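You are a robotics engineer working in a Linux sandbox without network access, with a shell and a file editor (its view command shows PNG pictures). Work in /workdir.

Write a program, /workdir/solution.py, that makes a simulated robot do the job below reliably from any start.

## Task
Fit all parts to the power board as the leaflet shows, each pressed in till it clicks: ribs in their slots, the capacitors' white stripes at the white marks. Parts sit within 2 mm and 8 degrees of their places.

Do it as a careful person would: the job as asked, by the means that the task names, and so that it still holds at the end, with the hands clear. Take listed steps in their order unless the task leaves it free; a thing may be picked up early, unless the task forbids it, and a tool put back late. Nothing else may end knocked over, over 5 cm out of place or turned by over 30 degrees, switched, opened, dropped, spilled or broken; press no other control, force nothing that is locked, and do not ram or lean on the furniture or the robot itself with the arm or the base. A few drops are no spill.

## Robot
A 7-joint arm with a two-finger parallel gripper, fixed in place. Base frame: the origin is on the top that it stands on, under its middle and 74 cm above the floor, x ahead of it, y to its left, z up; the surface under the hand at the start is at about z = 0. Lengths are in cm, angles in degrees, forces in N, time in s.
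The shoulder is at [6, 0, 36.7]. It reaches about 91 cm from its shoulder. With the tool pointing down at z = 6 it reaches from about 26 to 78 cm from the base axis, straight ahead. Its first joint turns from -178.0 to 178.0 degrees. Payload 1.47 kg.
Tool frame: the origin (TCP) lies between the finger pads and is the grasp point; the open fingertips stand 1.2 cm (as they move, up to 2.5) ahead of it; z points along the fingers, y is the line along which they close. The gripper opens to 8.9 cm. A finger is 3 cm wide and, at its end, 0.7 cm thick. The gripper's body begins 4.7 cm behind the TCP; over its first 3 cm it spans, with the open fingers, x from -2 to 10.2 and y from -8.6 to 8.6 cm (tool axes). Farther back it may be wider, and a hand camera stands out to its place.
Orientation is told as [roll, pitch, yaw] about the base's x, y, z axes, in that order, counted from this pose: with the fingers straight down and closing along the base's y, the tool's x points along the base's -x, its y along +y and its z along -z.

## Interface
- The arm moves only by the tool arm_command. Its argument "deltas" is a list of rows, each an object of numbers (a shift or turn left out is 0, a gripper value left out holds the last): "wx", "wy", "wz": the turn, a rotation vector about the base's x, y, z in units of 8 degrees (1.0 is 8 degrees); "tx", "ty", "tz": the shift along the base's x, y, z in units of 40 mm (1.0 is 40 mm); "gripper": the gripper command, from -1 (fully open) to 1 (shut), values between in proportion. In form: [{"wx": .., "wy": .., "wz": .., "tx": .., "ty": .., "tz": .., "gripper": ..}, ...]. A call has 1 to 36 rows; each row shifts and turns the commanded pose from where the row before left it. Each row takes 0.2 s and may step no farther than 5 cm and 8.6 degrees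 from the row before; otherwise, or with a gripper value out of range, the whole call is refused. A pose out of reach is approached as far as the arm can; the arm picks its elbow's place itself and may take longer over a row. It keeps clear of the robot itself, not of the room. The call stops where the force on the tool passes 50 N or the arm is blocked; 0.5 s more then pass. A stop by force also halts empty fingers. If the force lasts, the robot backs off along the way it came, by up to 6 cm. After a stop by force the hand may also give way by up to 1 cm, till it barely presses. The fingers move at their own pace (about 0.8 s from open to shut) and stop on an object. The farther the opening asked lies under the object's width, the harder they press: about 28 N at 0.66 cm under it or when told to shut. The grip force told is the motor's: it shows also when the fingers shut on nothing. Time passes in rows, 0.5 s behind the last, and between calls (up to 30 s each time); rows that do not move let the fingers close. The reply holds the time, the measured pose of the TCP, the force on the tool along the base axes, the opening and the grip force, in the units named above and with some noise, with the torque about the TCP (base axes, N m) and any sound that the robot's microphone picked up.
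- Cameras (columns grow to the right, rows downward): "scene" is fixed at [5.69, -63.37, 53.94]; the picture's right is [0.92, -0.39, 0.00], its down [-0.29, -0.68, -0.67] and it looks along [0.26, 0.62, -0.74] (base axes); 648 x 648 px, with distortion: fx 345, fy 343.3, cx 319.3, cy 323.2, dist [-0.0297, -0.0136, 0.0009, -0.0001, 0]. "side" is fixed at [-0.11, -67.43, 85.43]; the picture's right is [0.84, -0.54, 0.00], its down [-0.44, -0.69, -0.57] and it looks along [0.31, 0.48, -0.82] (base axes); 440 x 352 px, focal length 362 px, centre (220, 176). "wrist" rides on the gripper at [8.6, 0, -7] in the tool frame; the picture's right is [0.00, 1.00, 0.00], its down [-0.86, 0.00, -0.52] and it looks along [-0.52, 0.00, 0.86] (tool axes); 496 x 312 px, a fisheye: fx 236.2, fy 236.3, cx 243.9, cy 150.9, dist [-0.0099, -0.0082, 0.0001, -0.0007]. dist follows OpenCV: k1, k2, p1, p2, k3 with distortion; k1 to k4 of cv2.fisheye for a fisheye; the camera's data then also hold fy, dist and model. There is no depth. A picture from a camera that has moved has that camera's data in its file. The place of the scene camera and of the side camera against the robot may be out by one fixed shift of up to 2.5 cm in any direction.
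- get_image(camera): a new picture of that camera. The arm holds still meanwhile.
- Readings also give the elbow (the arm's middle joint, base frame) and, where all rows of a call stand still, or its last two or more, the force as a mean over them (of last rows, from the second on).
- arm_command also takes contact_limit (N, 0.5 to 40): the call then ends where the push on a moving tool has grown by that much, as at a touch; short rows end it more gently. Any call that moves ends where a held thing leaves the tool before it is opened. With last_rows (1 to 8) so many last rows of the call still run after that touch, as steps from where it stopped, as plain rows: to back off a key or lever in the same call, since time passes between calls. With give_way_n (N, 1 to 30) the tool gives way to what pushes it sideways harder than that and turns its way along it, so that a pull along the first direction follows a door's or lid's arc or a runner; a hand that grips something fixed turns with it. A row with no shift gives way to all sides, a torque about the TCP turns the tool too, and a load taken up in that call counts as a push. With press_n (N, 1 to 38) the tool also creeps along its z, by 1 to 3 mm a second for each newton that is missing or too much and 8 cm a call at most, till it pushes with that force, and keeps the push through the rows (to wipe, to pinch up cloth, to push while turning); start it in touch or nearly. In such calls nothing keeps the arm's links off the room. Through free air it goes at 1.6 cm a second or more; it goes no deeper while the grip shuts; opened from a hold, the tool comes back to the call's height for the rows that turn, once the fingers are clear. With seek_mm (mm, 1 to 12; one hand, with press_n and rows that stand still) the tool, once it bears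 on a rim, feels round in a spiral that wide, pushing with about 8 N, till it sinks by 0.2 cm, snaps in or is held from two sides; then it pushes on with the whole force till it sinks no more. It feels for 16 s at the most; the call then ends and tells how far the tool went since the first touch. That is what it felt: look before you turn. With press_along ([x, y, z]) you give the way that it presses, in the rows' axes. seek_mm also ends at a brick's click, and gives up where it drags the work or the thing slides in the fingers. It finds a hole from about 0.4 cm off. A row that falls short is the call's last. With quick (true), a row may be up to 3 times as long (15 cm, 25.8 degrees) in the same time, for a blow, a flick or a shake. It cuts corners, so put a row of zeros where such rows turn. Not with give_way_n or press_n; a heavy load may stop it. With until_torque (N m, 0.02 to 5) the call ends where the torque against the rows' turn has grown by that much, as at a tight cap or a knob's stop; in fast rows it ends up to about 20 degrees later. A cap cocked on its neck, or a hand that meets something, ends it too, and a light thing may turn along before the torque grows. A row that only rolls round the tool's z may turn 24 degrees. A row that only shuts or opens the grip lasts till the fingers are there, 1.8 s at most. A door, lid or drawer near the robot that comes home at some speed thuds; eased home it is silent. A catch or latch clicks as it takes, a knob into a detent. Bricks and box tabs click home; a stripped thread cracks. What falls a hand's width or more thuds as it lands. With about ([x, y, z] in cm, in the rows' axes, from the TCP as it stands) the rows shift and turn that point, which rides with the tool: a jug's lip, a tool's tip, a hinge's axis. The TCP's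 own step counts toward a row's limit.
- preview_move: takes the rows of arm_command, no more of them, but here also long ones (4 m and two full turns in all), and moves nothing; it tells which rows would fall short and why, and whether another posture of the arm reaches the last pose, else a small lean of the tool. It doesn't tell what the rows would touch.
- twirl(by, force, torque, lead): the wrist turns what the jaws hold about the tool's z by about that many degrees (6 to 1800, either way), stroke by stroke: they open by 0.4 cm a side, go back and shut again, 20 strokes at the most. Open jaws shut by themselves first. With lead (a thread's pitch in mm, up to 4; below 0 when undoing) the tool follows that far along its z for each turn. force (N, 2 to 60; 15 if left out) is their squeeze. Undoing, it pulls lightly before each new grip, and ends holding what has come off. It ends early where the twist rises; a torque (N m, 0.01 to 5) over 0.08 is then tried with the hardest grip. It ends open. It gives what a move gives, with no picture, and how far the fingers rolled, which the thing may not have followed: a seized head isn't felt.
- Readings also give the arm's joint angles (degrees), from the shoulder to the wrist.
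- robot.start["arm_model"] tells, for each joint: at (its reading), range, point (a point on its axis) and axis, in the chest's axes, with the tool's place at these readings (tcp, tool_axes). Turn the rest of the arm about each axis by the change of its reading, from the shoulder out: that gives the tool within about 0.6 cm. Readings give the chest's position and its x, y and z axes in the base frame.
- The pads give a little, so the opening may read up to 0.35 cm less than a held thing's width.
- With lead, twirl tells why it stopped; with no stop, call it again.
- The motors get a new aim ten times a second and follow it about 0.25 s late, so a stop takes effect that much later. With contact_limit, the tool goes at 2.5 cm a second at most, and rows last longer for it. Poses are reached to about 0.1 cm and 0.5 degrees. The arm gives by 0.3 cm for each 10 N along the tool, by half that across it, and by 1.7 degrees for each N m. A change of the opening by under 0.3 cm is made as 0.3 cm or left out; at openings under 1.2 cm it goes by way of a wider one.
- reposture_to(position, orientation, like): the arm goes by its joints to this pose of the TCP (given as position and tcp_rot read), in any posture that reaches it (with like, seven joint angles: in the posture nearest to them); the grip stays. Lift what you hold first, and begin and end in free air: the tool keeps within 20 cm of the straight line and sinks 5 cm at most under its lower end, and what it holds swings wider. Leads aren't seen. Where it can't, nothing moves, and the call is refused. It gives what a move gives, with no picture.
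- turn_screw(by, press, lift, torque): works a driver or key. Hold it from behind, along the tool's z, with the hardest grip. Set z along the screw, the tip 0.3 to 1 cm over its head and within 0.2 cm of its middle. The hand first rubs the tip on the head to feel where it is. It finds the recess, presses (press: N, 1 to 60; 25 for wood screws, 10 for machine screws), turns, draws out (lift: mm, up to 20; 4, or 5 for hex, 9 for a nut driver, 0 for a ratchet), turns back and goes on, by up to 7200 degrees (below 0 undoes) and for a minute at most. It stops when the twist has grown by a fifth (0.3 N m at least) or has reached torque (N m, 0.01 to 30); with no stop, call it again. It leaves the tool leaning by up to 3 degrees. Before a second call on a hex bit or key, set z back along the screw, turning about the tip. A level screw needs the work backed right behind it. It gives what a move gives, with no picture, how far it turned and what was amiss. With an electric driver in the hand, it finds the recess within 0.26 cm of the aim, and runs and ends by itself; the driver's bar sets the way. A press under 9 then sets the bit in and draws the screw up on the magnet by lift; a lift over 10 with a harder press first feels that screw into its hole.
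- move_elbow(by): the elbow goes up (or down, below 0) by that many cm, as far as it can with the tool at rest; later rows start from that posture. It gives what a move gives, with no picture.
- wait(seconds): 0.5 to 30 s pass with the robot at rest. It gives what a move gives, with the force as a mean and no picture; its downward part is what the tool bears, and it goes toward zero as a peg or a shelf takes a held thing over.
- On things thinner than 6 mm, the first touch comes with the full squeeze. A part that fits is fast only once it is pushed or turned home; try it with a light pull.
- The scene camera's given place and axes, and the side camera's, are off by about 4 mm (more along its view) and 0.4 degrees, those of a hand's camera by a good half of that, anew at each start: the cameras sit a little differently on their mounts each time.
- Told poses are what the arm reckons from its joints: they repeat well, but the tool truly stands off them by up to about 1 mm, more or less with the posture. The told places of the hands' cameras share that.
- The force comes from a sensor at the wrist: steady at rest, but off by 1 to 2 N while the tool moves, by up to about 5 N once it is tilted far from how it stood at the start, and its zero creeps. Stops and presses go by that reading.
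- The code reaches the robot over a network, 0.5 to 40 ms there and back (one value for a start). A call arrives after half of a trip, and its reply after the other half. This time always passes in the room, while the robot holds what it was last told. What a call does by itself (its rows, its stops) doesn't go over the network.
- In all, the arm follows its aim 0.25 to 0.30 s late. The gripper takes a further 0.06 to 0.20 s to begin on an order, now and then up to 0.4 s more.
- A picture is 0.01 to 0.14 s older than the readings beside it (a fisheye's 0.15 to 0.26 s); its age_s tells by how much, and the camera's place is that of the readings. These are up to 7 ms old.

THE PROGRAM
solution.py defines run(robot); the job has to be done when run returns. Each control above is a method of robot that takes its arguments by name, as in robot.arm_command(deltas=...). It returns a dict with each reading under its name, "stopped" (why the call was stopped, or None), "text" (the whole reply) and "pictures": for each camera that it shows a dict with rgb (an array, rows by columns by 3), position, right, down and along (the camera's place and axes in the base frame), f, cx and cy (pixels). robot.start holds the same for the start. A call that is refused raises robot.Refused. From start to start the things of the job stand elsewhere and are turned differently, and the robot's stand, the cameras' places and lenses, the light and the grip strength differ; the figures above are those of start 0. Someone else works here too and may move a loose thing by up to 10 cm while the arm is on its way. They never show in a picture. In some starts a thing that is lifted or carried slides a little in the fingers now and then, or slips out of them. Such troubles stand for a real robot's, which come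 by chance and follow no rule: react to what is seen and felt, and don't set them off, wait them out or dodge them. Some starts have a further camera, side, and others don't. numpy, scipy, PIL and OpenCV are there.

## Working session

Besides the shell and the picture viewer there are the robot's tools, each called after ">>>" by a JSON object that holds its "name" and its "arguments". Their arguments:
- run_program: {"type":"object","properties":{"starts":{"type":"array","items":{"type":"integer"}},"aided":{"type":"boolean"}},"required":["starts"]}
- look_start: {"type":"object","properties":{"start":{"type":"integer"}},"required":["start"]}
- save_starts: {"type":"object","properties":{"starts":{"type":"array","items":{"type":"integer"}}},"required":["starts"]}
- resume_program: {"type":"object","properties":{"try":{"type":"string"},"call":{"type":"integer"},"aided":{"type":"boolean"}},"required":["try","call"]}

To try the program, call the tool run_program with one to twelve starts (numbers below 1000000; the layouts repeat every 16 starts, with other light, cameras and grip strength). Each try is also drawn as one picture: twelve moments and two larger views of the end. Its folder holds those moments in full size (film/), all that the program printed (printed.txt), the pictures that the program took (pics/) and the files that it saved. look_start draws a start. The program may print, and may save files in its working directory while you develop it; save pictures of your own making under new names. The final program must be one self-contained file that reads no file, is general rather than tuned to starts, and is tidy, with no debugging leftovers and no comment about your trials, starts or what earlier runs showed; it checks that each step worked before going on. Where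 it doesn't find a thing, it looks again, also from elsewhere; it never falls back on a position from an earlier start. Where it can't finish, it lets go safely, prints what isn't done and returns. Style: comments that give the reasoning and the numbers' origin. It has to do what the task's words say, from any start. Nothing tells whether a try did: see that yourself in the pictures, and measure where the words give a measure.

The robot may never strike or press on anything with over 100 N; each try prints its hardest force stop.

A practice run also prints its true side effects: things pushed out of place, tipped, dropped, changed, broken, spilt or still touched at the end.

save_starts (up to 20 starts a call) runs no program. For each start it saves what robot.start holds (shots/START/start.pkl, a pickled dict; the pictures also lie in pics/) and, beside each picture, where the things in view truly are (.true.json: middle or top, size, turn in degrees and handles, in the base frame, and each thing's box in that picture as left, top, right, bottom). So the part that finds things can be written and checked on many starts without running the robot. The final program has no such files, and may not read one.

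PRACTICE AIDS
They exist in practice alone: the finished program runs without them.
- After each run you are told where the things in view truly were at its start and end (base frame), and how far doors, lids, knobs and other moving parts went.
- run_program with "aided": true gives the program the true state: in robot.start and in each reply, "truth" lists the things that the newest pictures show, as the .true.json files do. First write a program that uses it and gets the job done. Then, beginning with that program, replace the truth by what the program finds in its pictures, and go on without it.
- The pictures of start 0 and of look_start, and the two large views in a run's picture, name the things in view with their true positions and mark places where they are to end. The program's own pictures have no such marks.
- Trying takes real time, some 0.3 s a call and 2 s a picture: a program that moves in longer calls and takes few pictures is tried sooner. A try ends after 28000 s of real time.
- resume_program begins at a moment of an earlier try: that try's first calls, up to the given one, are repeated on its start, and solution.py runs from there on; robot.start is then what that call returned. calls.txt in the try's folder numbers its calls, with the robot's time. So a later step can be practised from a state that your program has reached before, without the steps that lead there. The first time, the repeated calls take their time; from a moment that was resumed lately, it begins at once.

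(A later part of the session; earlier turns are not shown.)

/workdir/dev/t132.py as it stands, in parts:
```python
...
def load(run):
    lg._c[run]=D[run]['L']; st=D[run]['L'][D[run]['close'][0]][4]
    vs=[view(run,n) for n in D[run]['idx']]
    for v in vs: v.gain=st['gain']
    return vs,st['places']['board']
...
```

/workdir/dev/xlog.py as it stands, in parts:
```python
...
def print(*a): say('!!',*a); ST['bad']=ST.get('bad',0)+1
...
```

>>> {"name": "run_program", "arguments": {"starts": [139,140,141,142,143,144,145,146,147,148,149,150]}}

```text
start 139: the program ran to its end; ended at 1405 s after 927 calls; force stops 0; side effects: none; picture: runs/038_start139/film.png
truly, at the start (base frame, cm): capacitor middle [76.4, -37.1, 1.5], turned -64.0 degrees; capacitor middle [63.2, -27.4, 3.4], turned 134.0 degrees; capacitor middle [58.6, -44.6, 1.5], turned -178.0 degrees; capacitor middle [75.1, -23.4, 1.5], turned -10.0 degrees; ring choke middle [65.8, -40.1, 0.9], turned 166.0 degrees; relay middle [50.3, -19.1, 1.3], turned -158.0 degrees; relay middle [47.7, -44.2, 1.6], turned -124.0 degrees; control card middle [11.4, -26.6, 3.2], turned 164.0 degrees; driver card middle [17.5, -28.4, 3.2], turned 164.0 degrees; orange fuse middle [18.7, -24.1, 2.6], turned 164.0 degrees; orange fuse middle [13.7, -18.5, 2.6], turned 164.0 degrees; yellow fuse middle [12.6, -22.4, 2.6], turned 164.0 degrees; orange fuse middle [19.9, -20.3, 2.6], turned 164.0 degrees; short terminal block middle [43.7, -15.7, 0.8], turned -162.0 degrees; long terminal block middle [29.6, -11.5, 0.8], turned 23.0 degrees; kitting block middle [16.3, -21.3, 1.4], turned 164.0 degrees
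truly, at the end (base frame, cm): capacitor middle [41.8, -38.9, 4.9], turned -180.0 degrees; capacitor middle [50.2, -38.9, 4.9], turned -180.0 degrees; capacitor middle [37.6, -38.9, 4.9], turned -180.0 degrees; capacitor middle [46.0, -38.9, 5.0], turned 180.0 degrees; ring choke middle [32.4, -38.9, 4.8], turned 0.0 degrees; relay middle [49.8, -34.0, 4.3], turned -179.0 degrees; relay middle [45.4, -34.0, 4.3], turned -180.0 degrees; control card middle [39.6, -34.0, 4.7], turned 180.0 degrees; driver card middle [33.0, -34.0, 4.7], turned 180.0 degrees; orange fuse middle [50.2, -30.9, 4.1], turned 0.0 degrees; orange fuse middle [45.4, -28.2, 4.1], turned 0.0 degrees; yellow fuse middle [45.4, -30.9, 4.1], turned 0.0 degrees; orange fuse middle [50.2, -28.2, 4.1], turned 0.0 degrees; short terminal block middle [38.8, -29.8, 3.9], turned 180.0 degrees; long terminal block middle [33.0, -29.8, 3.9], turned -180.0 degrees; power board leaflet middle [41.0, -58.2, 13.3], turned -180.0 degrees
All parts are fitted.

start 140: the program ran to its end; ended at 1959 s after 1175 calls; force stops 0; side effects: none; picture: runs/038_start140/film.png
truly, at the start (base frame, cm): capacitor middle [15.1, 56.3, 1.5], turned 73.0 degrees; capacitor middle [23.6, 45.2, 1.5], turned 41.0 degrees; capacitor middle [22.8, 37.6, 2.1], turned 49.0 degrees; capacitor middle [14.1, 30.2, 3.4], turned -20.0 degrees; ring choke middle [25.8, 14.8, 0.9], turned -171.0 degrees; relay middle [34.4, 21.2, 1.3], turned -179.0 degrees; relay middle [23.9, 31.2, 1.7], turned -21.0 degrees; control card middle [64.6, 32.5, 3.2], turned 4.0 degrees; driver card middle [58.2, 32.1, 3.2], turned 4.0 degrees; orange fuse middle [58.5, 27.6, 2.6], turned 4.0 degrees; orange fuse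 middle [65.2, 24.1, 2.6], turned 4.0 degrees; yellow fuse middle [64.9, 28.1, 2.6], turned 4.0 degrees; orange fuse middle [58.8, 23.6, 2.6], turned 4.0 degrees; short terminal block middle [57.0, 15.6, 1.4], turned 175.0 degrees; long terminal block middle [72.8, 27.0, 0.8], turned 105.0 degrees; kitting block middle [15.2, 32.8, 1.3], turned 0.0 degrees
truly, at the end (base frame, cm): capacitor middle [34.0, 38.9, 4.9], turned -1.0 degrees; capacitor middle [42.4, 38.9, 4.9], turned 1.0 degrees; capacitor middle [38.2, 38.9, 4.9], turned 1.0 degrees; capacitor middle [29.8, 38.8, 4.9], turned 0.0 degrees; ring choke middle [47.6, 38.9, 4.8], turned 180.0 degrees; relay middle [30.2, 34.0, 4.3], turned 0.0 degrees; relay middle [34.6, 34.0, 4.3], turned -1.0 degrees; control card middle [40.4, 34.0, 4.7], turned 0.0 degrees; driver card middle [47.0, 34.0, 4.7], turned 0.0 degrees; orange fuse middle [34.6, 28.2, 4.2], turned 0.0 degrees; orange fuse middle [29.8, 28.2, 4.2], turned 0.0 degrees; yellow fuse middle [34.6, 30.9, 4.1], turned 0.0 degrees; orange fuse middle [29.8, 30.9, 4.2], turned 0.0 degrees; short terminal block middle [41.2, 29.8, 3.9], turned 0.0 degrees; long terminal block middle [47.0, 29.8, 3.9], turned 0.0 degrees; power board leaflet middle [46.4, 55.0, 13.3], turned 2.0 degrees
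capacitor: no free way
capacitor: no free way
capacitor: no free way
capacitor: no free way
capacitor: no free way
capacitor: no free way
capacitor: no free way
capacitor: no free way
capacitor: no free way
capacitor: no free way
capacitor: no free way
No view from there: no free way
No view from there: no free way
relay: it isn't where it was
No view from there: no free way
No view from there: no free way
All parts are fitted.

start 141: the program ran to its end; ended at 1579 s after 1011 calls; force stops 0; side effects: none; picture: runs/038_start141/film.png
truly, at the start (base frame, cm): capacitor middle [61.0, -32.1, 3.4], turned -162.0 degrees; capacitor middle [63.0, -44.3, 1.5], turned -101.0 degrees; capacitor middle [50.8, -39.5, 1.5], turned -132.0 degrees; capacitor middle [61.3, -25.9, 3.4], turned 148.0 degrees; ring choke middle [71.0, -36.3, 0.9], turned -88.0 degrees; relay middle [71.6, -9.0, 1.3], turned 11.0 degrees; relay middle [76.4, -16.0, 1.3], turned 108.0 degrees; control card middle [5.2, -36.4, 3.2], turned -175.0 degrees; driver card middle [11.6, -35.9, 3.2], turned -175.0 degrees; orange fuse middle [11.2, -31.5, 2.6], turned -175.0 degrees; orange fuse middle [4.5, -28.0, 2.6], turned -175.0 degrees; yellow fuse middle [4.8, -32.0, 2.6], turned -175.0 degrees; orange fuse middle [10.8, -27.5, 2.6], turned -175.0 degrees; short terminal block middle [32.0, -14.5, 0.8], turned 42.0 degrees; long terminal block middle [16.1, -7.9, 0.8], turned -103.0 degrees; kitting block middle [7.8, -29.7, 1.4], turned -175.0 degrees
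truly, at the end (base frame, cm): capacitor middle [45.2, -33.9, 4.9], turned -179.0 degrees; capacitor middle [32.6, -33.9, 5.0], turned -179.0 degrees; capacitor middle [36.8, -33.9, 4.9], turned -180.0 degrees; capacitor middle [41.0, -33.9, 4.9], turned -180.0 degrees; ring choke middle [27.4, -33.9, 4.8], turned 0.0 degrees; relay middle [44.8, -29.0, 4.4], turned 180.0 degrees; relay middle [40.4, -29.0, 4.3], turned 180.0 degrees; control card middle [34.6, -29.0, 4.7], turned -180.0 degrees; driver card middle [28.0, -29.0, 4.7], turned -180.0 degrees; orange fuse middle [45.2, -25.9, 4.1], turned 0.0 degrees; orange fuse middle [45.2, -23.2, 4.1], turned 180.0 degrees; yellow fuse middle [40.4, -25.9, 4.2], turned -180.0 degrees; orange fuse middle [40.4, -23.2, 4.1], turned 0.0 degrees; short terminal block middle [33.8, -24.8, 3.9], turned -180.0 degrees; long terminal block middle [28.0, -24.8, 3.9], turned 180.0 degrees; power board leaflet middle [36.0, -53.2, 13.3], turned 180.0 degrees
yellow fuse: it isn't where it was
short terminal block: it isn't where it was
All parts are fitted.

start 142: the program ran to its end; ended at 1567 s after 992 calls; force stops 0; side effects: none; picture: runs/038_start142/film.png
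truly, at the start (base frame, cm): capacitor middle [59.0, -57.6, 1.5], turned -27.0 degrees; capacitor middle [57.9, -51.0, 1.5], turned -86.0 degrees; capacitor middle [51.5, -42.0, 1.5], turned 178.0 degrees; capacitor middle [72.7, -20.4, 1.5], turned -10.0 degrees; ring choke middle [31.2, -24.0, 0.9], turned -74.0 degrees; relay middle [60.2, -13.4, 1.3], turned 39.0 degrees; relay middle [54.1, -10.3, 1.3], turned 154.0 degrees; control card middle [11.8, -33.1, 3.2], turned 179.0 degrees; driver card middle [18.2, -33.3, 3.2], turned 179.0 degrees; orange fuse middle [18.3, -28.8, 2.6], turned 179.0 degrees; orange fuse middle [12.0, -24.7, 2.6], turned 179.0 degrees; yellow fuse middle [11.9, -28.7, 2.6], turned 179.0 degrees; orange fuse middle [18.4, -24.9, 2.6], turned 179.0 degrees; short terminal block middle [28.0, -16.0, 0.8], turned -173.0 degrees; long terminal block middle [17.1, -37.6, 1.3], turned 154.0 degrees; kitting block middle [59.8, -32.8, 1.3], turned -180.0 degrees
truly, at the end (base frame, cm): capacitor middle [32.6, -38.9, 4.9], turned -179.0 degrees; capacitor middle [45.2, -38.9, 4.9], turned -179.0 degrees; capacitor middle [36.8, -38.9, 5.0], turned 179.0 degrees; capacitor middle [41.0, -38.9, 4.9], turned -179.0 degrees; ring choke middle [27.4, -38.9, 4.8], turned -180.0 degrees; relay middle [40.4, -34.0, 4.3], turned -180.0 degrees; relay middle [44.8, -34.0, 4.3], turned 180.0 degrees; control card middle [34.6, -34.0, 4.7], turned 180.0 degrees; driver card middle [28.0, -34.0, 4.7], turned -180.0 degrees; orange fuse middle [40.4, -28.2, 4.2], turned 0.0 degrees; orange fuse middle [45.2, -28.2, 4.1], turned -180.0 degrees; yellow fuse middle [40.4, -30.9, 4.2], turned 0.0 degrees; orange fuse middle [45.2, -30.9, 4.1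], turned 1.0 degrees; short terminal block middle [33.8, -29.8, 3.9], turned -180.0 degrees; long terminal block middle [28.0, -29.8, 3.9], turned 180.0 degrees; kitting block middle [59.8, -32.7, 1.3], turned -180.0 degrees
capacitor: the fingers can't get at it
ring choke: the fingers met something
ring choke: the fingers met something
All parts are fitted.

start 143: the program ran to its end; ended at 1803 s after 1144 calls; force stops 4, the hardest at 64 N; side effects: none; picture: runs/038_start143/film.png
truly, at the start (base frame, cm): capacitor middle [65.8, -52.0, 1.5], turned 67.0 degrees; capacitor middle [59.8, -39.0, 3.4], turned 125.0 degrees; capacitor middle [51.2, -38.6, 1.5], turned 0.0 degrees; capacitor middle [70.5, -28.7, 1.5], turned 169.0 degrees; ring choke middle [30.7, -20.0, 0.9], turned 38.0 degrees; relay middle [47.1, -10.9, 1.3], turned 22.0 degrees; relay middle [47.8, -21.4, 1.3], turned -127.0 degrees; control card middle [5.7, -38.8, 3.2], turned 171.0 degrees; driver card middle [12.0, -39.8, 3.2], turned 171.0 degrees; orange fuse middle [12.7, -35.4, 2.6], turned 171.0 degrees; orange fuse middle [7.0, -30.5, 2.6], turned 171.0 degrees; yellow fuse middle [6.4, -34.4, 2.6], turned 171.0 degrees; orange fuse middle [13.3, -31.4, 2.6], turned 171.0 degrees; short terminal block middle [15.0, -23.9, 1.5], turned 147.0 degrees; long terminal block middle [23.0, -44.1, 1.1], turned -179.0 degrees; kitting block middle [9.8, -32.9, 1.4], turned 171.0 degrees
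truly, at the end (base frame, cm): capacitor middle [36.8, -38.9, 5.0], turned 179.0 degrees; capacitor middle [45.2, -38.9, 5.0], turned 179.0 degrees; capacitor middle [58.2, -17.9, 0.0], turned 6.0 degrees; capacitor middle [41.0, -38.9, 4.9], turned -178.0 degrees; ring choke middle [30.7, -20.0, 0.9], turned 38.0 degrees; relay middle [47.1, -10.9, 1.3], turned 22.0 degrees; relay middle [47.8, -21.4, 1.3], turned -127.0 degrees; control card middle [5.7, -38.8, 3.2], turned 171.0 degrees; driver card middle [12.0, -39.8, 3.2], turned 171.0 degrees; orange fuse middle [12.7, -35.4, 2.6], turned 171.0 degrees; orange fuse middle [7.0, -30.5, 2.6], turned 171.0 degrees; yellow fuse middle [6.4, -34.4, 2.6], turned 171.0 degrees; orange fuse middle [13.3, -31.4, 2.6], turned 171.0 degrees; short terminal block middle [15.0, -23.9, 1.5], turned 147.0 degrees; long terminal block middle [23.0, -44.1, 1.1], turned -179.0 degrees; kitting block middle [59.6, -35.1, 1.3], turned 178.0 degrees
capacitor: the held thing left the tool; the commanded pose is now the measured one
capacitor: the block isn't where it was
capacitor: the held thing left the tool; the commanded pose is now the measured one
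capacitor: it's nowhere to be seen
capacitor: stopped in row 1: the force on the tool changed by as much as was asked; the commanded pose now lies on the row's line, as far along as the tool got
Can't put it there: stopped in row 2: the force on the tool passed its limit at 50 N (the readings are from after the stop); the commanded pose is now the measured one
Can't put it there: stopped in row 3: the force on the tool passed its limit at 64 N (the readings are from after the stop); the commanded pose is now the measured one
capacitor: it's nowhere to be seen
capacitor: stopped in row 1: the force on the tool changed by as much as was asked; the commanded pose now lies on the row's line, as far along as the tool got
Can't put it there: stopped in row 3: the force on the tool passed its limit at 50 N (the readings are from after the stop); the commanded pose is now the measured one
Can't put it there: stopped in row 3: the held thing left the tool; the commanded pose is now the measured one
capacitor: it's nowhere to be seen
capacitor: stopped in row 1: the force on the tool changed by as much as was asked; the commanded pose now lies on the row's line, as far along as the tool got
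Can't put it there: it has slipped out
capacitor: it's nowhere to be seen
Stopped: the capacitor can't be fitted
Not fitted: capacitor, ring choke, relay, relay, control card, driver card, yellow fuse, orange fuse, orange fuse, orange fuse, short terminal block, long terminal block

start 144: the program ran to its end; ended at 1687 s after 1044 calls; force stops 0; side effects: none; picture: runs/038_start144/film.png
truly, at the start (base frame, cm): capacitor middle [31.8, 11.7, 1.5], turned 72.0 degrees; capacitor middle [45.6, -7.7, 1.5], turned 94.0 degrees; capacitor middle [39.0, -9.4, 3.4], turned -15.0 degrees; capacitor middle [41.2, 4.7, 1.5], turned 167.0 degrees; ring choke middle [53.8, 0.9, 0.9], turned -88.0 degrees; relay middle [12.3, -24.4, 1.3], turned -110.0 degrees; relay middle [27.8, -13.9, 1.8], turned -102.0 degrees; control card middle [26.6, -59.8, 3.2], turned -120.0 degrees; driver card middle [29.8, -54.3, 3.2], turned -120.0 degrees; orange fuse middle [26.0, -52.1, 2.6], turned -120.0 degrees; orange fuse middle [19.3, -55.6, 2.6], turned -120.0 degrees; yellow fuse middle [22.8, -57.6, 2.6], turned -120.0 degrees; orange fuse middle [22.5, -50.0, 2.6], turned -120.0 degrees; short terminal block middle [44.0, -38.4, 1.1], turned 140.0 degrees; long terminal block middle [16.7, -32.1, 0.8], turned 107.0 degrees; kitting block middle [22.6, -53.8, 1.4], turned -120.0 degrees
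truly, at the end (base frame, cm): capacitor middle [38.9, -28.2, 4.9], turned -92.0 degrees; capacitor middle [38.9, -32.4, 4.9], turned -90.0 degrees; capacitor middle [38.9, -19.8, 4.9], turned -92.0 degrees; capacitor middle [38.9, -24.0, 4.9], turned -90.0 degrees; ring choke middle [38.9, -37.6, 4.8], turned 90.0 degrees; relay middle [34.1, -20.2, 4.3], turned -90.0 degrees; relay middle [34.1, -24.6, 4.3], turned -90.0 degrees; control card middle [34.0, -30.4, 4.7], turned -90.0 degrees; driver card middle [34.0, -37.0, 4.7], turned -90.0 degrees; orange fuse middle [30.9, -19.8, 4.1], turned 90.0 degrees; orange fuse middle [28.2, -24.6, 4.1], turned -90.0 degrees; yellow fuse middle [30.9, -24.6, 4.1], turned -90.0 degrees; orange fuse middle [28.2, -19.8, 4.1], turned 90.0 degrees; short terminal block middle [29.8, -31.2, 3.9], turned -90.0 degrees; long terminal block middle [29.8, -37.0, 3.9], turned -90.0 degrees; power board leaflet middle [58.2, -29.0, 13.3], turned -90.0 degrees
All parts are fitted.

start 145: the program ran to its end; ended at 2316 s after 1369 calls; force stops 0; side effects: none; picture: runs/038_start145/film.png
truly, at the start (base frame, cm): capacitor middle [54.4, -17.1, 1.5], turned -5.0 degrees; capacitor middle [48.6, 0.7, 1.5], turned -70.0 degrees; capacitor middle [42.7, -18.3, 1.5], turned 123.0 degrees; capacitor middle [46.9, 5.3, 1.5], turned 160.0 degrees; ring choke middle [30.1, 5.1, 1.4], turned -157.0 degrees; relay middle [23.6, -5.3, 1.3], turned -45.0 degrees; relay middle [56.5, -6.0, 1.3], turned 100.0 degrees; control card middle [12.1, -47.9, 3.2], turned -112.0 degrees; driver card middle [14.6, -42.0, 3.2], turned -112.0 degrees; orange fuse middle [10.5, -40.3, 2.6], turned -112.0 degrees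; orange fuse middle [4.3, -44.7, 2.6], turned -112.0 degrees; yellow fuse middle [8.0, -46.2, 2.6], turned -112.0 degrees; orange fuse middle [6.8, -38.8, 2.6], turned -112.0 degrees; short terminal block middle [10.9, -15.2, 0.8], turned 11.0 degrees; long terminal block middle [27.6, -34.6, 1.1], turned -131.0 degrees; power board leaflet middle [41.8, -40.4, 13.3], turned -135.0 degrees
truly, at the end (base frame, cm): capacitor middle [25.7, -29.2, 4.9], turned -135.0 degrees; capacitor middle [34.7, -20.3, 4.9], turned -135.0 degrees; capacitor middle [28.7, -26.2, 5.0], turned -132.0 degrees; capacitor middle [31.7, -23.3, 4.9], turned -134.0 degrees; ring choke middle [22.1, -32.9, 4.8], turned 45.0 degrees; relay middle [31.0, -17.1, 4.3], turned -134.0 degrees; relay middle [27.8, -20.2, 4.3], turned -135.0 degrees; control card middle [23.7, -24.3, 4.8], turned -135.0 degrees; driver card middle [19.1, -29.0, 4.8], turned -135.0 degrees; orange fuse middle [27.1, -12.7, 4.1], turned -135.0 degrees; orange fuse middle [29.1, -14.6, 4.2], turned 45.0 degrees; yellow fuse middle [25.7, -18.0, 4.2], turned 45.0 degrees; orange fuse middle [23.7, -16.1, 4.2], turned 45.0 degrees; short terminal block middle [20.2, -21.9, 3.9], turned -135.0 degrees; long terminal block middle [16.1, -26.0, 3.9], turned -135.0 degrees; power board leaflet middle [41.8, -40.5, 13.3], turned -135.0 degrees
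capacitor: no free way
No view from there: no free way
No view from there: no free way
No view from there: no free way
No view from there: no free way
No view from there: no free way
No view from there: no free way
No close look: can't get a view
No view from there: no free way
No view from there: no free way
No view from there: no free way
No view from there: no free way
No view from there: no free way
No view from there: no free way
No close look: can't get a view
capacitor: no free way
No view from there: no free way
No view from there: no free way
No view from there: no free way
No view from there: no free way
No view from there: no free way
No view from there: no free way
No close look: can't get a view
No view from there: no free way
No view from there: no free way
No view from there: no free way
No view from there: no free way
No view from there: no free way
No view from there: no free way
No close look: can't get a view
capacitor: no free way
capacitor: the held thing left the tool; the commanded pose is now the measured one
ring choke: it found no way there; nothing moved
relay: stopped in row 3: the held thing left the tool; the commanded pose is now the measured one
driver card: it doesn't go down there
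Can't put it there: it doesn't go down there
long terminal block: stopped in row 2: the held thing left the tool; the commanded pose is now the measured one
All parts are fitted.

start 146: the program ran to its end; ended at 1720 s after 1060 calls; force stops 0; side effects: none; picture: runs/038_start146/film.png
truly, at the start (base frame, cm): capacitor middle [65.6, -43.0, 1.5], turned 20.0 degrees; capacitor middle [48.6, -51.8, 1.5], turned -178.0 degrees; capacitor middle [48.6, -47.0, 1.5], turned -125.0 degrees; capacitor middle [54.2, -17.5, 1.5], turned 87.0 degrees; ring choke middle [63.4, -51.9, 0.9], turned -81.0 degrees; relay middle [36.1, -24.6, 1.6], turned 81.0 degrees; relay middle [35.5, -15.0, 1.3], turned -170.0 degrees; control card middle [-1.1, -30.2, 3.2], turned 153.0 degrees; driver card middle [4.7, -33.1, 3.2], turned 153.0 degrees; orange fuse middle [6.7, -29.2, 2.6], turned 153.0 degrees; orange fuse middle [2.8, -22.7, 2.6], turned 153.0 degrees; yellow fuse middle [0.9, -26.3, 2.6], turned 153.0 degrees; orange fuse middle [8.5, -25.6, 2.6], turned 153.0 degrees; short terminal block middle [-3.4, -24.9, 1.3], turned -99.0 degrees; long terminal block middle [22.2, -18.5, 0.8], turned -92.0 degrees; kitting block middle [54.8, -32.8, 1.3], turned 180.0 degrees
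truly, at the end (base frame, cm): capacitor middle [36.0, -38.9, 4.9], turned 179.0 degrees; capacitor middle [27.6, -38.9, 4.9], turned -180.0 degrees; capacitor middle [31.8, -38.8, 4.9], turned 179.0 degrees; capacitor middle [40.2, -38.9, 4.9], turned -179.0 degrees; ring choke middle [22.4, -38.9, 4.8], turned -180.0 degrees; relay middle [35.4, -34.1, 4.3], turned 180.0 degrees; relay middle [39.8, -34.0, 4.3], turned 180.0 degrees; control card middle [29.6, -34.0, 4.7], turned 180.0 degrees; driver card middle [23.0, -34.0, 4.7], turned 180.0 degrees; orange fuse middle [40.2, -30.9, 4.1], turned 0.0 degrees; orange fuse middle [35.4, -28.2, 4.1], turned 0.0 degrees; yellow fuse middle [35.4, -30.9, 4.2], turned 0.0 degrees; orange fuse middle [40.2, -28.2, 4.2], turned 0.0 degrees; short terminal block middle [28.8, -29.8, 3.9], turned 180.0 degrees; long terminal block middle [23.0, -29.8, 3.9], turned 180.0 degrees; power board leaflet middle [20.8, -53.9, 13.3], turned 172.0 degrees
All parts are fitted.

start 147: the program ran to its end; ended at 1695 s after 1047 calls; force stops 0; side effects: none; picture: runs/038_start147/film.png
truly, at the start (base frame, cm): capacitor middle [30.6, 76.3, 1.5], turned 61.0 degrees; capacitor middle [50.3, 67.6, 1.5], turned -11.0 degrees; capacitor middle [39.7, 62.9, 1.5], turned 93.0 degrees; capacitor middle [19.5, 65.7, 3.4], turned -94.0 degrees; ring choke middle [44.8, 51.5, 0.9], turned -22.0 degrees; relay middle [22.0, 57.6, 3.0], turned 40.0 degrees; relay middle [24.3, 47.6, 1.6], turned 153.0 degrees; control card middle [32.0, 13.7, 3.2], turned -90.0 degrees; driver card middle [32.0, 20.1, 3.2], turned -90.0 degrees; orange fuse middle [27.6, 20.1, 2.6], turned -90.0 degrees; orange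 fuse middle [23.6, 13.7, 2.6], turned -90.0 degrees; yellow fuse middle [27.6, 13.7, 2.6], turned -90.0 degrees; orange fuse middle [23.6, 20.1, 2.6], turned -90.0 degrees; short terminal block middle [18.3, 29.2, 0.8], turned -63.0 degrees; long terminal block middle [21.3, 37.6, 0.8], turned -114.0 degrees; kitting block middle [21.4, 61.9, 1.3], turned -64.0 degrees
truly, at the end (base frame, cm): capacitor middle [38.9, 41.8, 4.9], turned -92.0 degrees; capacitor middle [38.9, 37.5, 4.9], turned -90.0 degrees; capacitor middle [38.8, 46.0, 4.9], turned -88.0 degrees; capacitor middle [38.9, 50.2, 4.9], turned -90.0 degrees; ring choke middle [38.9, 32.4, 4.8], turned 90.0 degrees; relay middle [34.0, 49.8, 4.3], turned -90.0 degrees; relay middle [34.0, 45.4, 4.3], turned -90.0 degrees; control card middle [34.0, 39.6, 4.7], turned -90.0 degrees; driver card middle [34.0, 33.0, 4.7], turned -90.0 degrees; orange fuse middle [30.9, 50.2, 4.1], turned 89.0 degrees; orange fuse middle [28.2, 45.4, 4.1], turned 90.0 degrees; yellow fuse middle [30.9, 45.4, 4.1], turned 90.0 degrees; orange fuse middle [28.2, 50.2, 4.1], turned -90.0 degrees; short terminal block middle [29.8, 38.8, 3.9], turned -90.0 degrees; long terminal block middle [29.8, 33.0, 3.9], turned -91.0 degrees; power board leaflet middle [58.2, 41.0, 13.3], turned -90.0 degrees
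ring choke: the fingers can't get at it
ring choke: the fingers can't get at it
relay: it doesn't go home
relay: stopped in row 5: the held thing left the tool; the commanded pose is now the measured one
No view from there: no free way
No view from there: no free way
No view from there: no free way
long terminal block: the held thing left the tool; the commanded pose is now the measured one
All parts are fitted.

start 148: the program ran to its end; ended at 1339 s after 884 calls; force stops 0; side effects: none; picture: runs/038_start148/film.png
truly, at the start (base frame, cm): capacitor middle [67.6, -45.0, 1.5], turned 167.0 degrees; capacitor middle [54.8, -39.0, 3.4], turned 125.0 degrees; capacitor middle [47.0, -40.1, 2.2], turned 77.0 degrees; capacitor middle [59.0, -32.8, 3.4], turned 150.0 degrees; ring choke middle [38.6, -17.8, 0.9], turned -180.0 degrees; relay middle [69.2, -33.2, 1.3], turned -43.0 degrees; relay middle [45.5, -18.4, 1.3], turned -137.0 degrees; control card middle [-0.8, -41.2, 3.2], turned 164.0 degrees; driver card middle [5.4, -43.0, 3.2], turned 164.0 degrees; orange fuse middle [6.6, -38.8, 2.6], turned 164.0 degrees; orange fuse middle [1.6, -33.1, 2.6], turned 164.0 degrees; yellow fuse middle [0.5, -37.0, 2.6], turned 164.0 degrees; orange fuse middle [7.8, -34.9, 2.6], turned 164.0 degrees; short terminal block middle [23.7, -24.7, 0.8], turned -89.0 degrees; long terminal block middle [26.4, -44.8, 0.8], turned -73.0 degrees; kitting block middle [4.2, -35.9, 1.4], turned 164.0 degrees
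truly, at the end (base frame, cm): capacitor middle [31.8, -38.9, 4.9], turned -179.0 degrees; capacitor middle [36.0, -38.9, 4.9], turned 180.0 degrees; capacitor middle [27.6, -38.8, 5.0], turned -179.0 degrees; capacitor middle [40.2, -38.9, 4.9], turned -180.0 degrees; ring choke middle [22.4, -38.9, 4.8], turned 0.0 degrees; relay middle [35.4, -34.0, 4.3], turned 180.0 degrees; relay middle [39.8, -34.0, 4.3], turned 180.0 degrees; control card middle [29.6, -34.0, 4.7], turned 180.0 degrees; driver card middle [23.0, -34.0, 4.7], turned 180.0 degrees; orange fuse middle [40.2, -30.9, 4.1], turned 180.0 degrees; orange fuse middle [35.4, -28.2, 4.1], turned 0.0 degrees; yellow fuse middle [35.4, -30.9, 4.1], turned 180.0 degrees; orange fuse middle [40.2, -28.2, 4.1], turned 0.0 degrees; short terminal block middle [28.8, -29.8, 3.9], turned 180.0 degrees; long terminal block middle [23.0, -29.8, 3.9], turned -180.0 degrees; power board leaflet middle [31.0, -58.2, 13.3], turned 180.0 degrees
All parts are fitted.

start 149: the program ran to its end; ended at 2012 s after 1182 calls; force stops 0; side effects: none; picture: runs/038_start149/film.png
truly, at the start (base frame, cm): capacitor middle [80.5, 29.2, 1.5], turned -56.0 degrees; capacitor middle [73.6, 24.8, 1.5], turned 71.0 degrees; capacitor middle [60.3, 22.7, 3.4], turned -58.0 degrees; capacitor middle [71.5, 38.6, 1.5], turned 6.0 degrees; ring choke middle [55.3, 17.4, 1.2], turned 57.0 degrees; relay middle [32.0, 10.7, 1.3], turned 101.0 degrees; relay middle [38.9, 25.5, 1.3], turned 171.0 degrees; control card middle [29.4, -18.4, 3.2], turned -126.0 degrees; driver card middle [33.2, -13.2, 3.2], turned -126.0 degrees; orange fuse middle [29.5, -10.6, 2.6], turned -126.0 degrees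; orange fuse middle [22.6, -13.5, 2.6], turned -126.0 degrees; yellow fuse middle [25.8, -15.8, 2.6], turned -126.0 degrees; orange fuse middle [26.3, -8.3, 2.6], turned -126.0 degrees; short terminal block middle [29.1, 15.9, 0.8], turned -26.0 degrees; long terminal block middle [26.6, 1.0, 0.8], turned -8.0 degrees; kitting block middle [58.6, 30.0, 1.3], turned -133.0 degrees
truly, at the end (base frame, cm): capacitor middle [47.0, -0.9, 4.9], turned -134.0 degrees; capacitor middle [52.9, 5.0, 5.0], turned -135.0 degrees; capacitor middle [56.0, 8.0, 4.9], turned -137.0 degrees; capacitor middle [50.0, 2.0, 4.9], turned -131.0 degrees; ring choke middle [43.3, -4.6, 4.8], turned -135.0 degrees; relay middle [49.0, 8.1, 4.3], turned -135.0 degrees; relay middle [52.2, 11.2, 4.3], turned -135.0 degrees; control card middle [45.0, 4.0, 4.7], turned -135.0 degrees; driver card middle [40.3, -0.7, 4.7], turned -135.0 degrees; orange fuse middle [50.3, 13.6, 4.2], turned 45.0 degrees; orange fuse middle [45.0, 12.2, 4.2], turned 45.0 degrees; yellow fuse middle [46.9, 10.2, 4.1], turned 45.0 degrees; orange fuse middle [48.4, 15.6, 4.1], turned 45.0 degrees; short terminal block middle [41.4, 6.3, 3.9], turned -135.0 degrees; long terminal block middle [37.3, 2.2, 3.9], turned -135.0 degrees; power board leaflet middle [59.3, -12.2, 13.3], turned -130.0 degrees
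No view from there: no free way
ring choke: stopped in row 8: the held thing left the tool; the commanded pose is now the measured one
All parts are fitted.

start 150: the program ran to its end; ended at 1692 s after 1085 calls; force stops 0; side effects: none; picture: runs/038_start150/film.png
truly, at the start (base frame, cm): capacitor middle [71.7, -44.4, 1.5], turned 17.0 degrees; capacitor middle [66.1, -50.9, 1.5], turned -19.0 degrees; capacitor middle [53.4, -45.5, 1.5], turned -71.0 degrees; capacitor middle [76.5, -32.4, 1.5], turned -45.0 degrees; ring choke middle [54.4, -22.7, 1.5], turned -147.0 degrees; relay middle [65.9, -21.7, 1.6], turned 12.0 degrees; relay middle [44.5, -20.7, 1.3], turned -83.0 degrees; control card middle [10.8, -30.5, 3.2], turned -153.0 degrees; driver card middle [16.5, -27.7, 3.2], turned -153.0 degrees; orange fuse middle [14.5, -23.7, 2.6], turned -153.0 degrees; orange fuse middle [7.0, -23.0, 2.6], turned -153.0 degrees; yellow fuse middle [8.8, -26.6, 2.6], turned -153.0 degrees; orange fuse middle [12.7, -20.1, 2.6], turned -153.0 degrees; short terminal block middle [17.1, -31.3, 1.4], turned 79.0 degrees; long terminal block middle [4.2, -56.7, 0.8], turned -5.0 degrees; kitting block middle [10.7, -23.3, 1.4], turned -153.0 degrees
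truly, at the end (base frame, cm): capacitor middle [36.8, -38.9, 4.9], turned -179.0 degrees; capacitor middle [32.6, -38.9, 4.9], turned -180.0 degrees; capacitor middle [41.0, -38.9, 4.9], turned -179.0 degrees; capacitor middle [45.2, -38.9, 4.9], turned -180.0 degrees; ring choke middle [27.4, -38.9, 4.8], turned 0.0 degrees; relay middle [44.8, -34.1, 4.3], turned -180.0 degrees; relay middle [40.4, -34.1, 4.3], turned -180.0 degrees; control card middle [34.6, -34.0, 4.7], turned 180.0 degrees; driver card middle [28.0, -34.0, 4.7], turned 180.0 degrees; orange fuse middle [45.2, -30.9, 4.2], turned 180.0 degrees; orange fuse middle [45.2, -28.2, 4.1], turned 0.0 degrees; yellow fuse middle [40.4, -30.9, 4.2], turned 180.0 degrees; orange fuse middle [40.4, -28.2, 4.1], turned 0.0 degrees; short terminal block middle [33.8, -29.8, 3.9], turned 180.0 degrees; long terminal block middle [28.0, -29.8, 3.9], turned 180.0 degrees; power board leaflet middle [37.2, -57.1, 13.3], turned -180.0 degrees
capacitor: the fingers met something
All parts are fitted.
```

```bash
cd /workdir; cmp solution.py final_038.py && echo "solution = final_038"; ls runs/038_start143 runs/038_start143/film; ls runs/038_start143/pics | wc -l; head -5 runs/038_start143/calls.txt | cut -c1-200; grep -n "left the tool\|passed its limit" runs/038_start143/calls.txt | cut -c1-200
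```

```text
solution = final_038
runs/038_start143:
calls.txt
film
film.png
pics
printed.txt
solution.py

runs/038_start143/film:
00_0s.png
01_64s.png
02_120s.png
03_193s.png
04_278s.png
05_426s.png
06_586s.png
07_882s.png
08_1029s.png
09_1280s.png
10_1502s.png
11_1803s.png
576
1 3.1 s arm_command
2 3.1 s get_image
3 7.1 s reposture_to
4 8.9 s reposture_to
5 9.9 s arm_command
```

View /workdir/runs/038_start143/film.png

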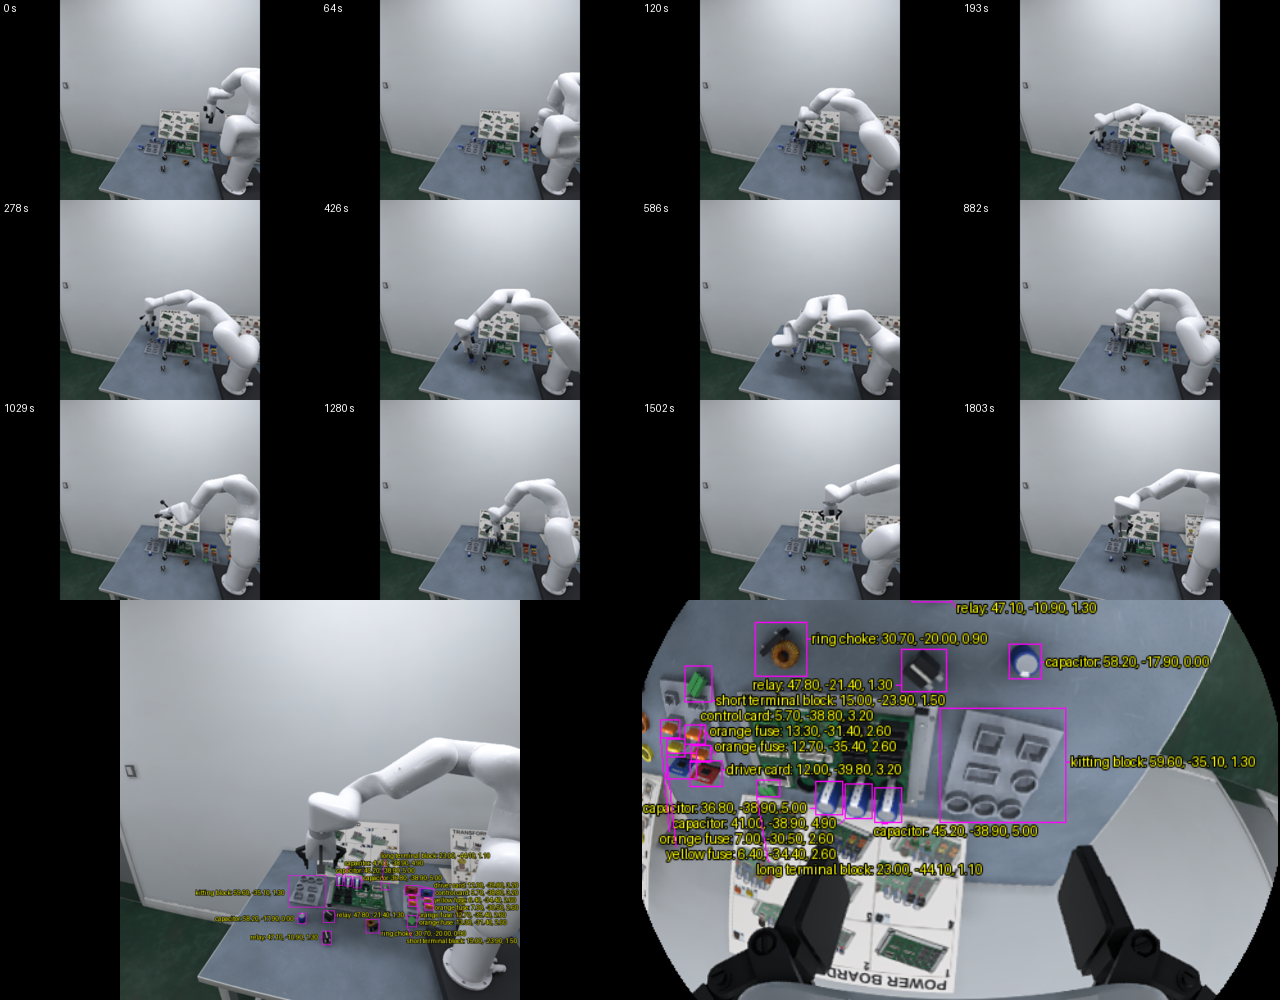

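```bash
cd /workdir/runs/038_start143; ls pics | head -6; cat pics/$(ls pics | grep json | sed -n 50p) | cut -c1-700; echo; python3 - <<'E'
import json,glob,numpy as np
fs=sorted(f for f in glob.glob('pics/*.json') if 'true' not in f)
for f in fs:
    j=json.load(open(f))
    p=np.array(j['position']);a=np.array(j['along'])
    hit=p+a*(p[2]-1.5)/-a[2]
    if np.hypot(hit[0]-58.2,hit[1]+17.9)<8: print(f[5:-5],np.round(p),np.round(hit[:2]),j.get('time_s'))
E
```

```text
000_scene.json
000_scene.png
000_side.json
000_side.png
000_wrist.json
000_wrist.png
{"position": [57.01, -33.48, 14.29], "right": [-0.9849, 0.1733, 0.0023], "down": [0.1213, 0.6797, 0.7234], "along": [0.1238, 0.7127, -0.6904], "f": 236.2, "cx": 243.9, "cy": 150.9, "fy": 236.3, "dist": [-0.0099, -0.0082, 0.0001, -0.0007], "model": "fisheye", "age_s": 0.177}

1026_wrist [ 54. -32.  14.] [ 60. -20.] None
1029_wrist [ 69. -23.  14.] [ 56. -23.] None
1032_wrist [ 54. -14.  14.] [ 60. -25.] None
1072_wrist [ 67. -16.  14.] [ 57. -25.] None
1075_wrist [ 57. -33.  14.] [ 59. -20.] None
1078_wrist [ 46. -19.  11.] [ 55. -22.] None
1084_wrist [ 65. -31.  13.] [ 59. -21.] None
1088_wrist [ 68. -18.  13.] [ 61. -22.] None
1190_wrist [62. -9. 14.] [ 56. -21.] None
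1193_wrist [ 59. -29.  14.] [ 57. -16.] None
1196_wrist [ 44. -18.  11.] [ 53. -18.] None
1198_wrist [ 42. -25.  19.] [ 57. -13.] None
138_wrist [ 57. -25.  12.] [ 57. -18.] None
145_wrist [ 59. -26.  15.] [ 56. -13.] None
148_wrist [65. -9. 15.] [ 54. -18.] None
151_wrist [ 47. -12.  15.] [ 60. -17.] None
157_wrist [ 56. -29.   9.] [ 56. -16.] None
275_wrist [ 65. -16.  13.] [ 58. -16.] None
282_wrist [ 67. -12.  15.] [ 54. -17.] None
285_wrist [ 52. -25.  15.] [ 59. -13.] None
288_wrist [50. -4. 12.] [ 55. -13.] None
295_wrist [ 56. -15.  18.] [ 56. -19.] None
313_wrist [ 68. -23.  15.] [ 54. -23.] None
316_wrist [ 50. -30.  15.] [ 60. -21.] None
319_wrist [ 55. -10.  12.] [ 57. -20.] None
341_wrist [ 59. -28.   9.] [ 56. -19.] None
349_wrist [ 62. -25.  15.] [ 55. -13.] None
353_wrist [62. -7. 15.] [ 55. -19.] None
356_wrist [ 47. -16.  15.] [ 60. -16.] None
360_wrist [57. -4.  9.] [ 57. -17.] None
394_wrist [57. -4.  6.] [ 57. -13.] None
401_wrist [ 65. -10.  15.] [ 54. -19.] None
404_wrist [ 55. -27.  15.] [ 58. -13.] None
407_wrist [ 44. -12.  12.] [ 54. -15.] None
445_wrist [ 50. -32.  15.] [ 61. -22.] None
448_wrist [ 68. -28.  15.] [ 55. -24.] None
458_wrist [ 57. -12.  17.] [ 57. -21.] None
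654_wrist [ 49. -27.  15.] [ 62. -23.] None
657_wrist [ 67. -30.  15.] [ 56. -21.] None
701_wrist [ 54. -32.  14.] [ 60. -21.] None
704_wrist [ 69. -23.  14.] [ 56. -23.] None
748_wrist [ 67. -17.  14.] [ 57. -26.] None
751_wrist [ 57. -34.  14.] [ 59. -21.] None
754_wrist [ 46. -19.  11.] [ 55. -22.] None
760_wrist [ 62. -33.  13.] [ 60. -21.] None
764_wrist [ 66. -16.  13.] [ 61. -21.] None
775_wrist [ 69. -16.  14.] [ 59. -24.] None
778_wrist [ 63. -33.  15.] [ 61. -19.] None
821_wrist [ 54. -32.  14.] [ 61. -20.] None
824_wrist [ 70. -23.  14.] [ 56. -23.] None
827_wrist [ 54. -14.  14.] [ 61. -25.] None
868_wrist [ 54. -32.  14.] [ 61. -20.] None
871_wrist [ 70. -23.  14.] [ 57. -23.] None
874_wrist [ 54. -14.  14.] [ 61. -25.] None
915_wrist [ 67. -16.  14.] [ 57. -24.] None
918_wrist [ 58. -33.  14.] [ 60. -20.] None
921_wrist [ 47. -18.  11.] [ 56. -21.] None
926_wrist [ 63. -32.  13.] [ 60. -20.] None
930_wrist [ 69. -21.  14.] [ 62. -22.] None
941_wrist [ 70. -19.  15.] [ 57. -23.] None
944_wrist [ 55. -31.  15.] [ 62. -19.] None
947_wrist [ 54. -11.  12.] [ 59. -19.] None
952_wrist [ 71. -31.  12.] [ 63. -24.] None
```

```bash
cd /workdir/runs/038_start143; python3 - <<'E'
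import json,glob,numpy as np,cv2
fs=sorted((f for f in glob.glob('pics/*_wrist.png')),key=lambda f:int(f[5:].split('_')[0]))
sel=[f for f in fs if 265<=int(f[5:].split('_')[0])<=460]
print([int(f[5:].split('_')[0]) for f in sel])
ims=[]
for f in sel:
    im=cv2.imread(f); im=cv2.resize(im,(330,208),interpolation=cv2.INTER_AREA); cv2.putText(im,f[5:].split('_')[0],(4,18),0,0.6,(0,255,255),2); ims.append(im)
while len(ims)%5: ims.append(0*ims[0])
cv2.imwrite('/workdir/v/m.png',np.vstack([np.hstack(ims[i:i+5]) for i in range(0,len(ims),5)]))
E
grep -n "get_image" calls.txt | sed -n 38,75p | awk '{printf "%s@%s ", $1,$2} END{print ""}' | sed 's/[0-9]*://g'
```

```text
[269, 275, 282, 285, 288, 295, 313, 316, 319, 323, 341, 349, 353, 356, 360, 379, 394, 401, 404, 407, 411, 413, 416, 418, 420, 423, 426, 429, 432, 436, 439, 442, 445, 448, 451, 458]
172@304.6 186@323.3 204@347.5 208@352.8 212@358.9 217@365.1 221@375.4 225@380.1 229@384.7 234@405.8 240@416.3 246@425.7 249@429.7 252@434.8 258@452.1 275@473.1 278@477.2 281@483.0 285@492.4 302@513.0 310@524.1 313@527.7 316@533.0 320@552.9 338@573.9 352@590.1 359@601.7 362@605.6 365@609.5 368@633.5 370@635.1 373@638.7 375@640.7 377@642.7 380@645.5 383@648.1 386@651.7 389@654.3 
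```

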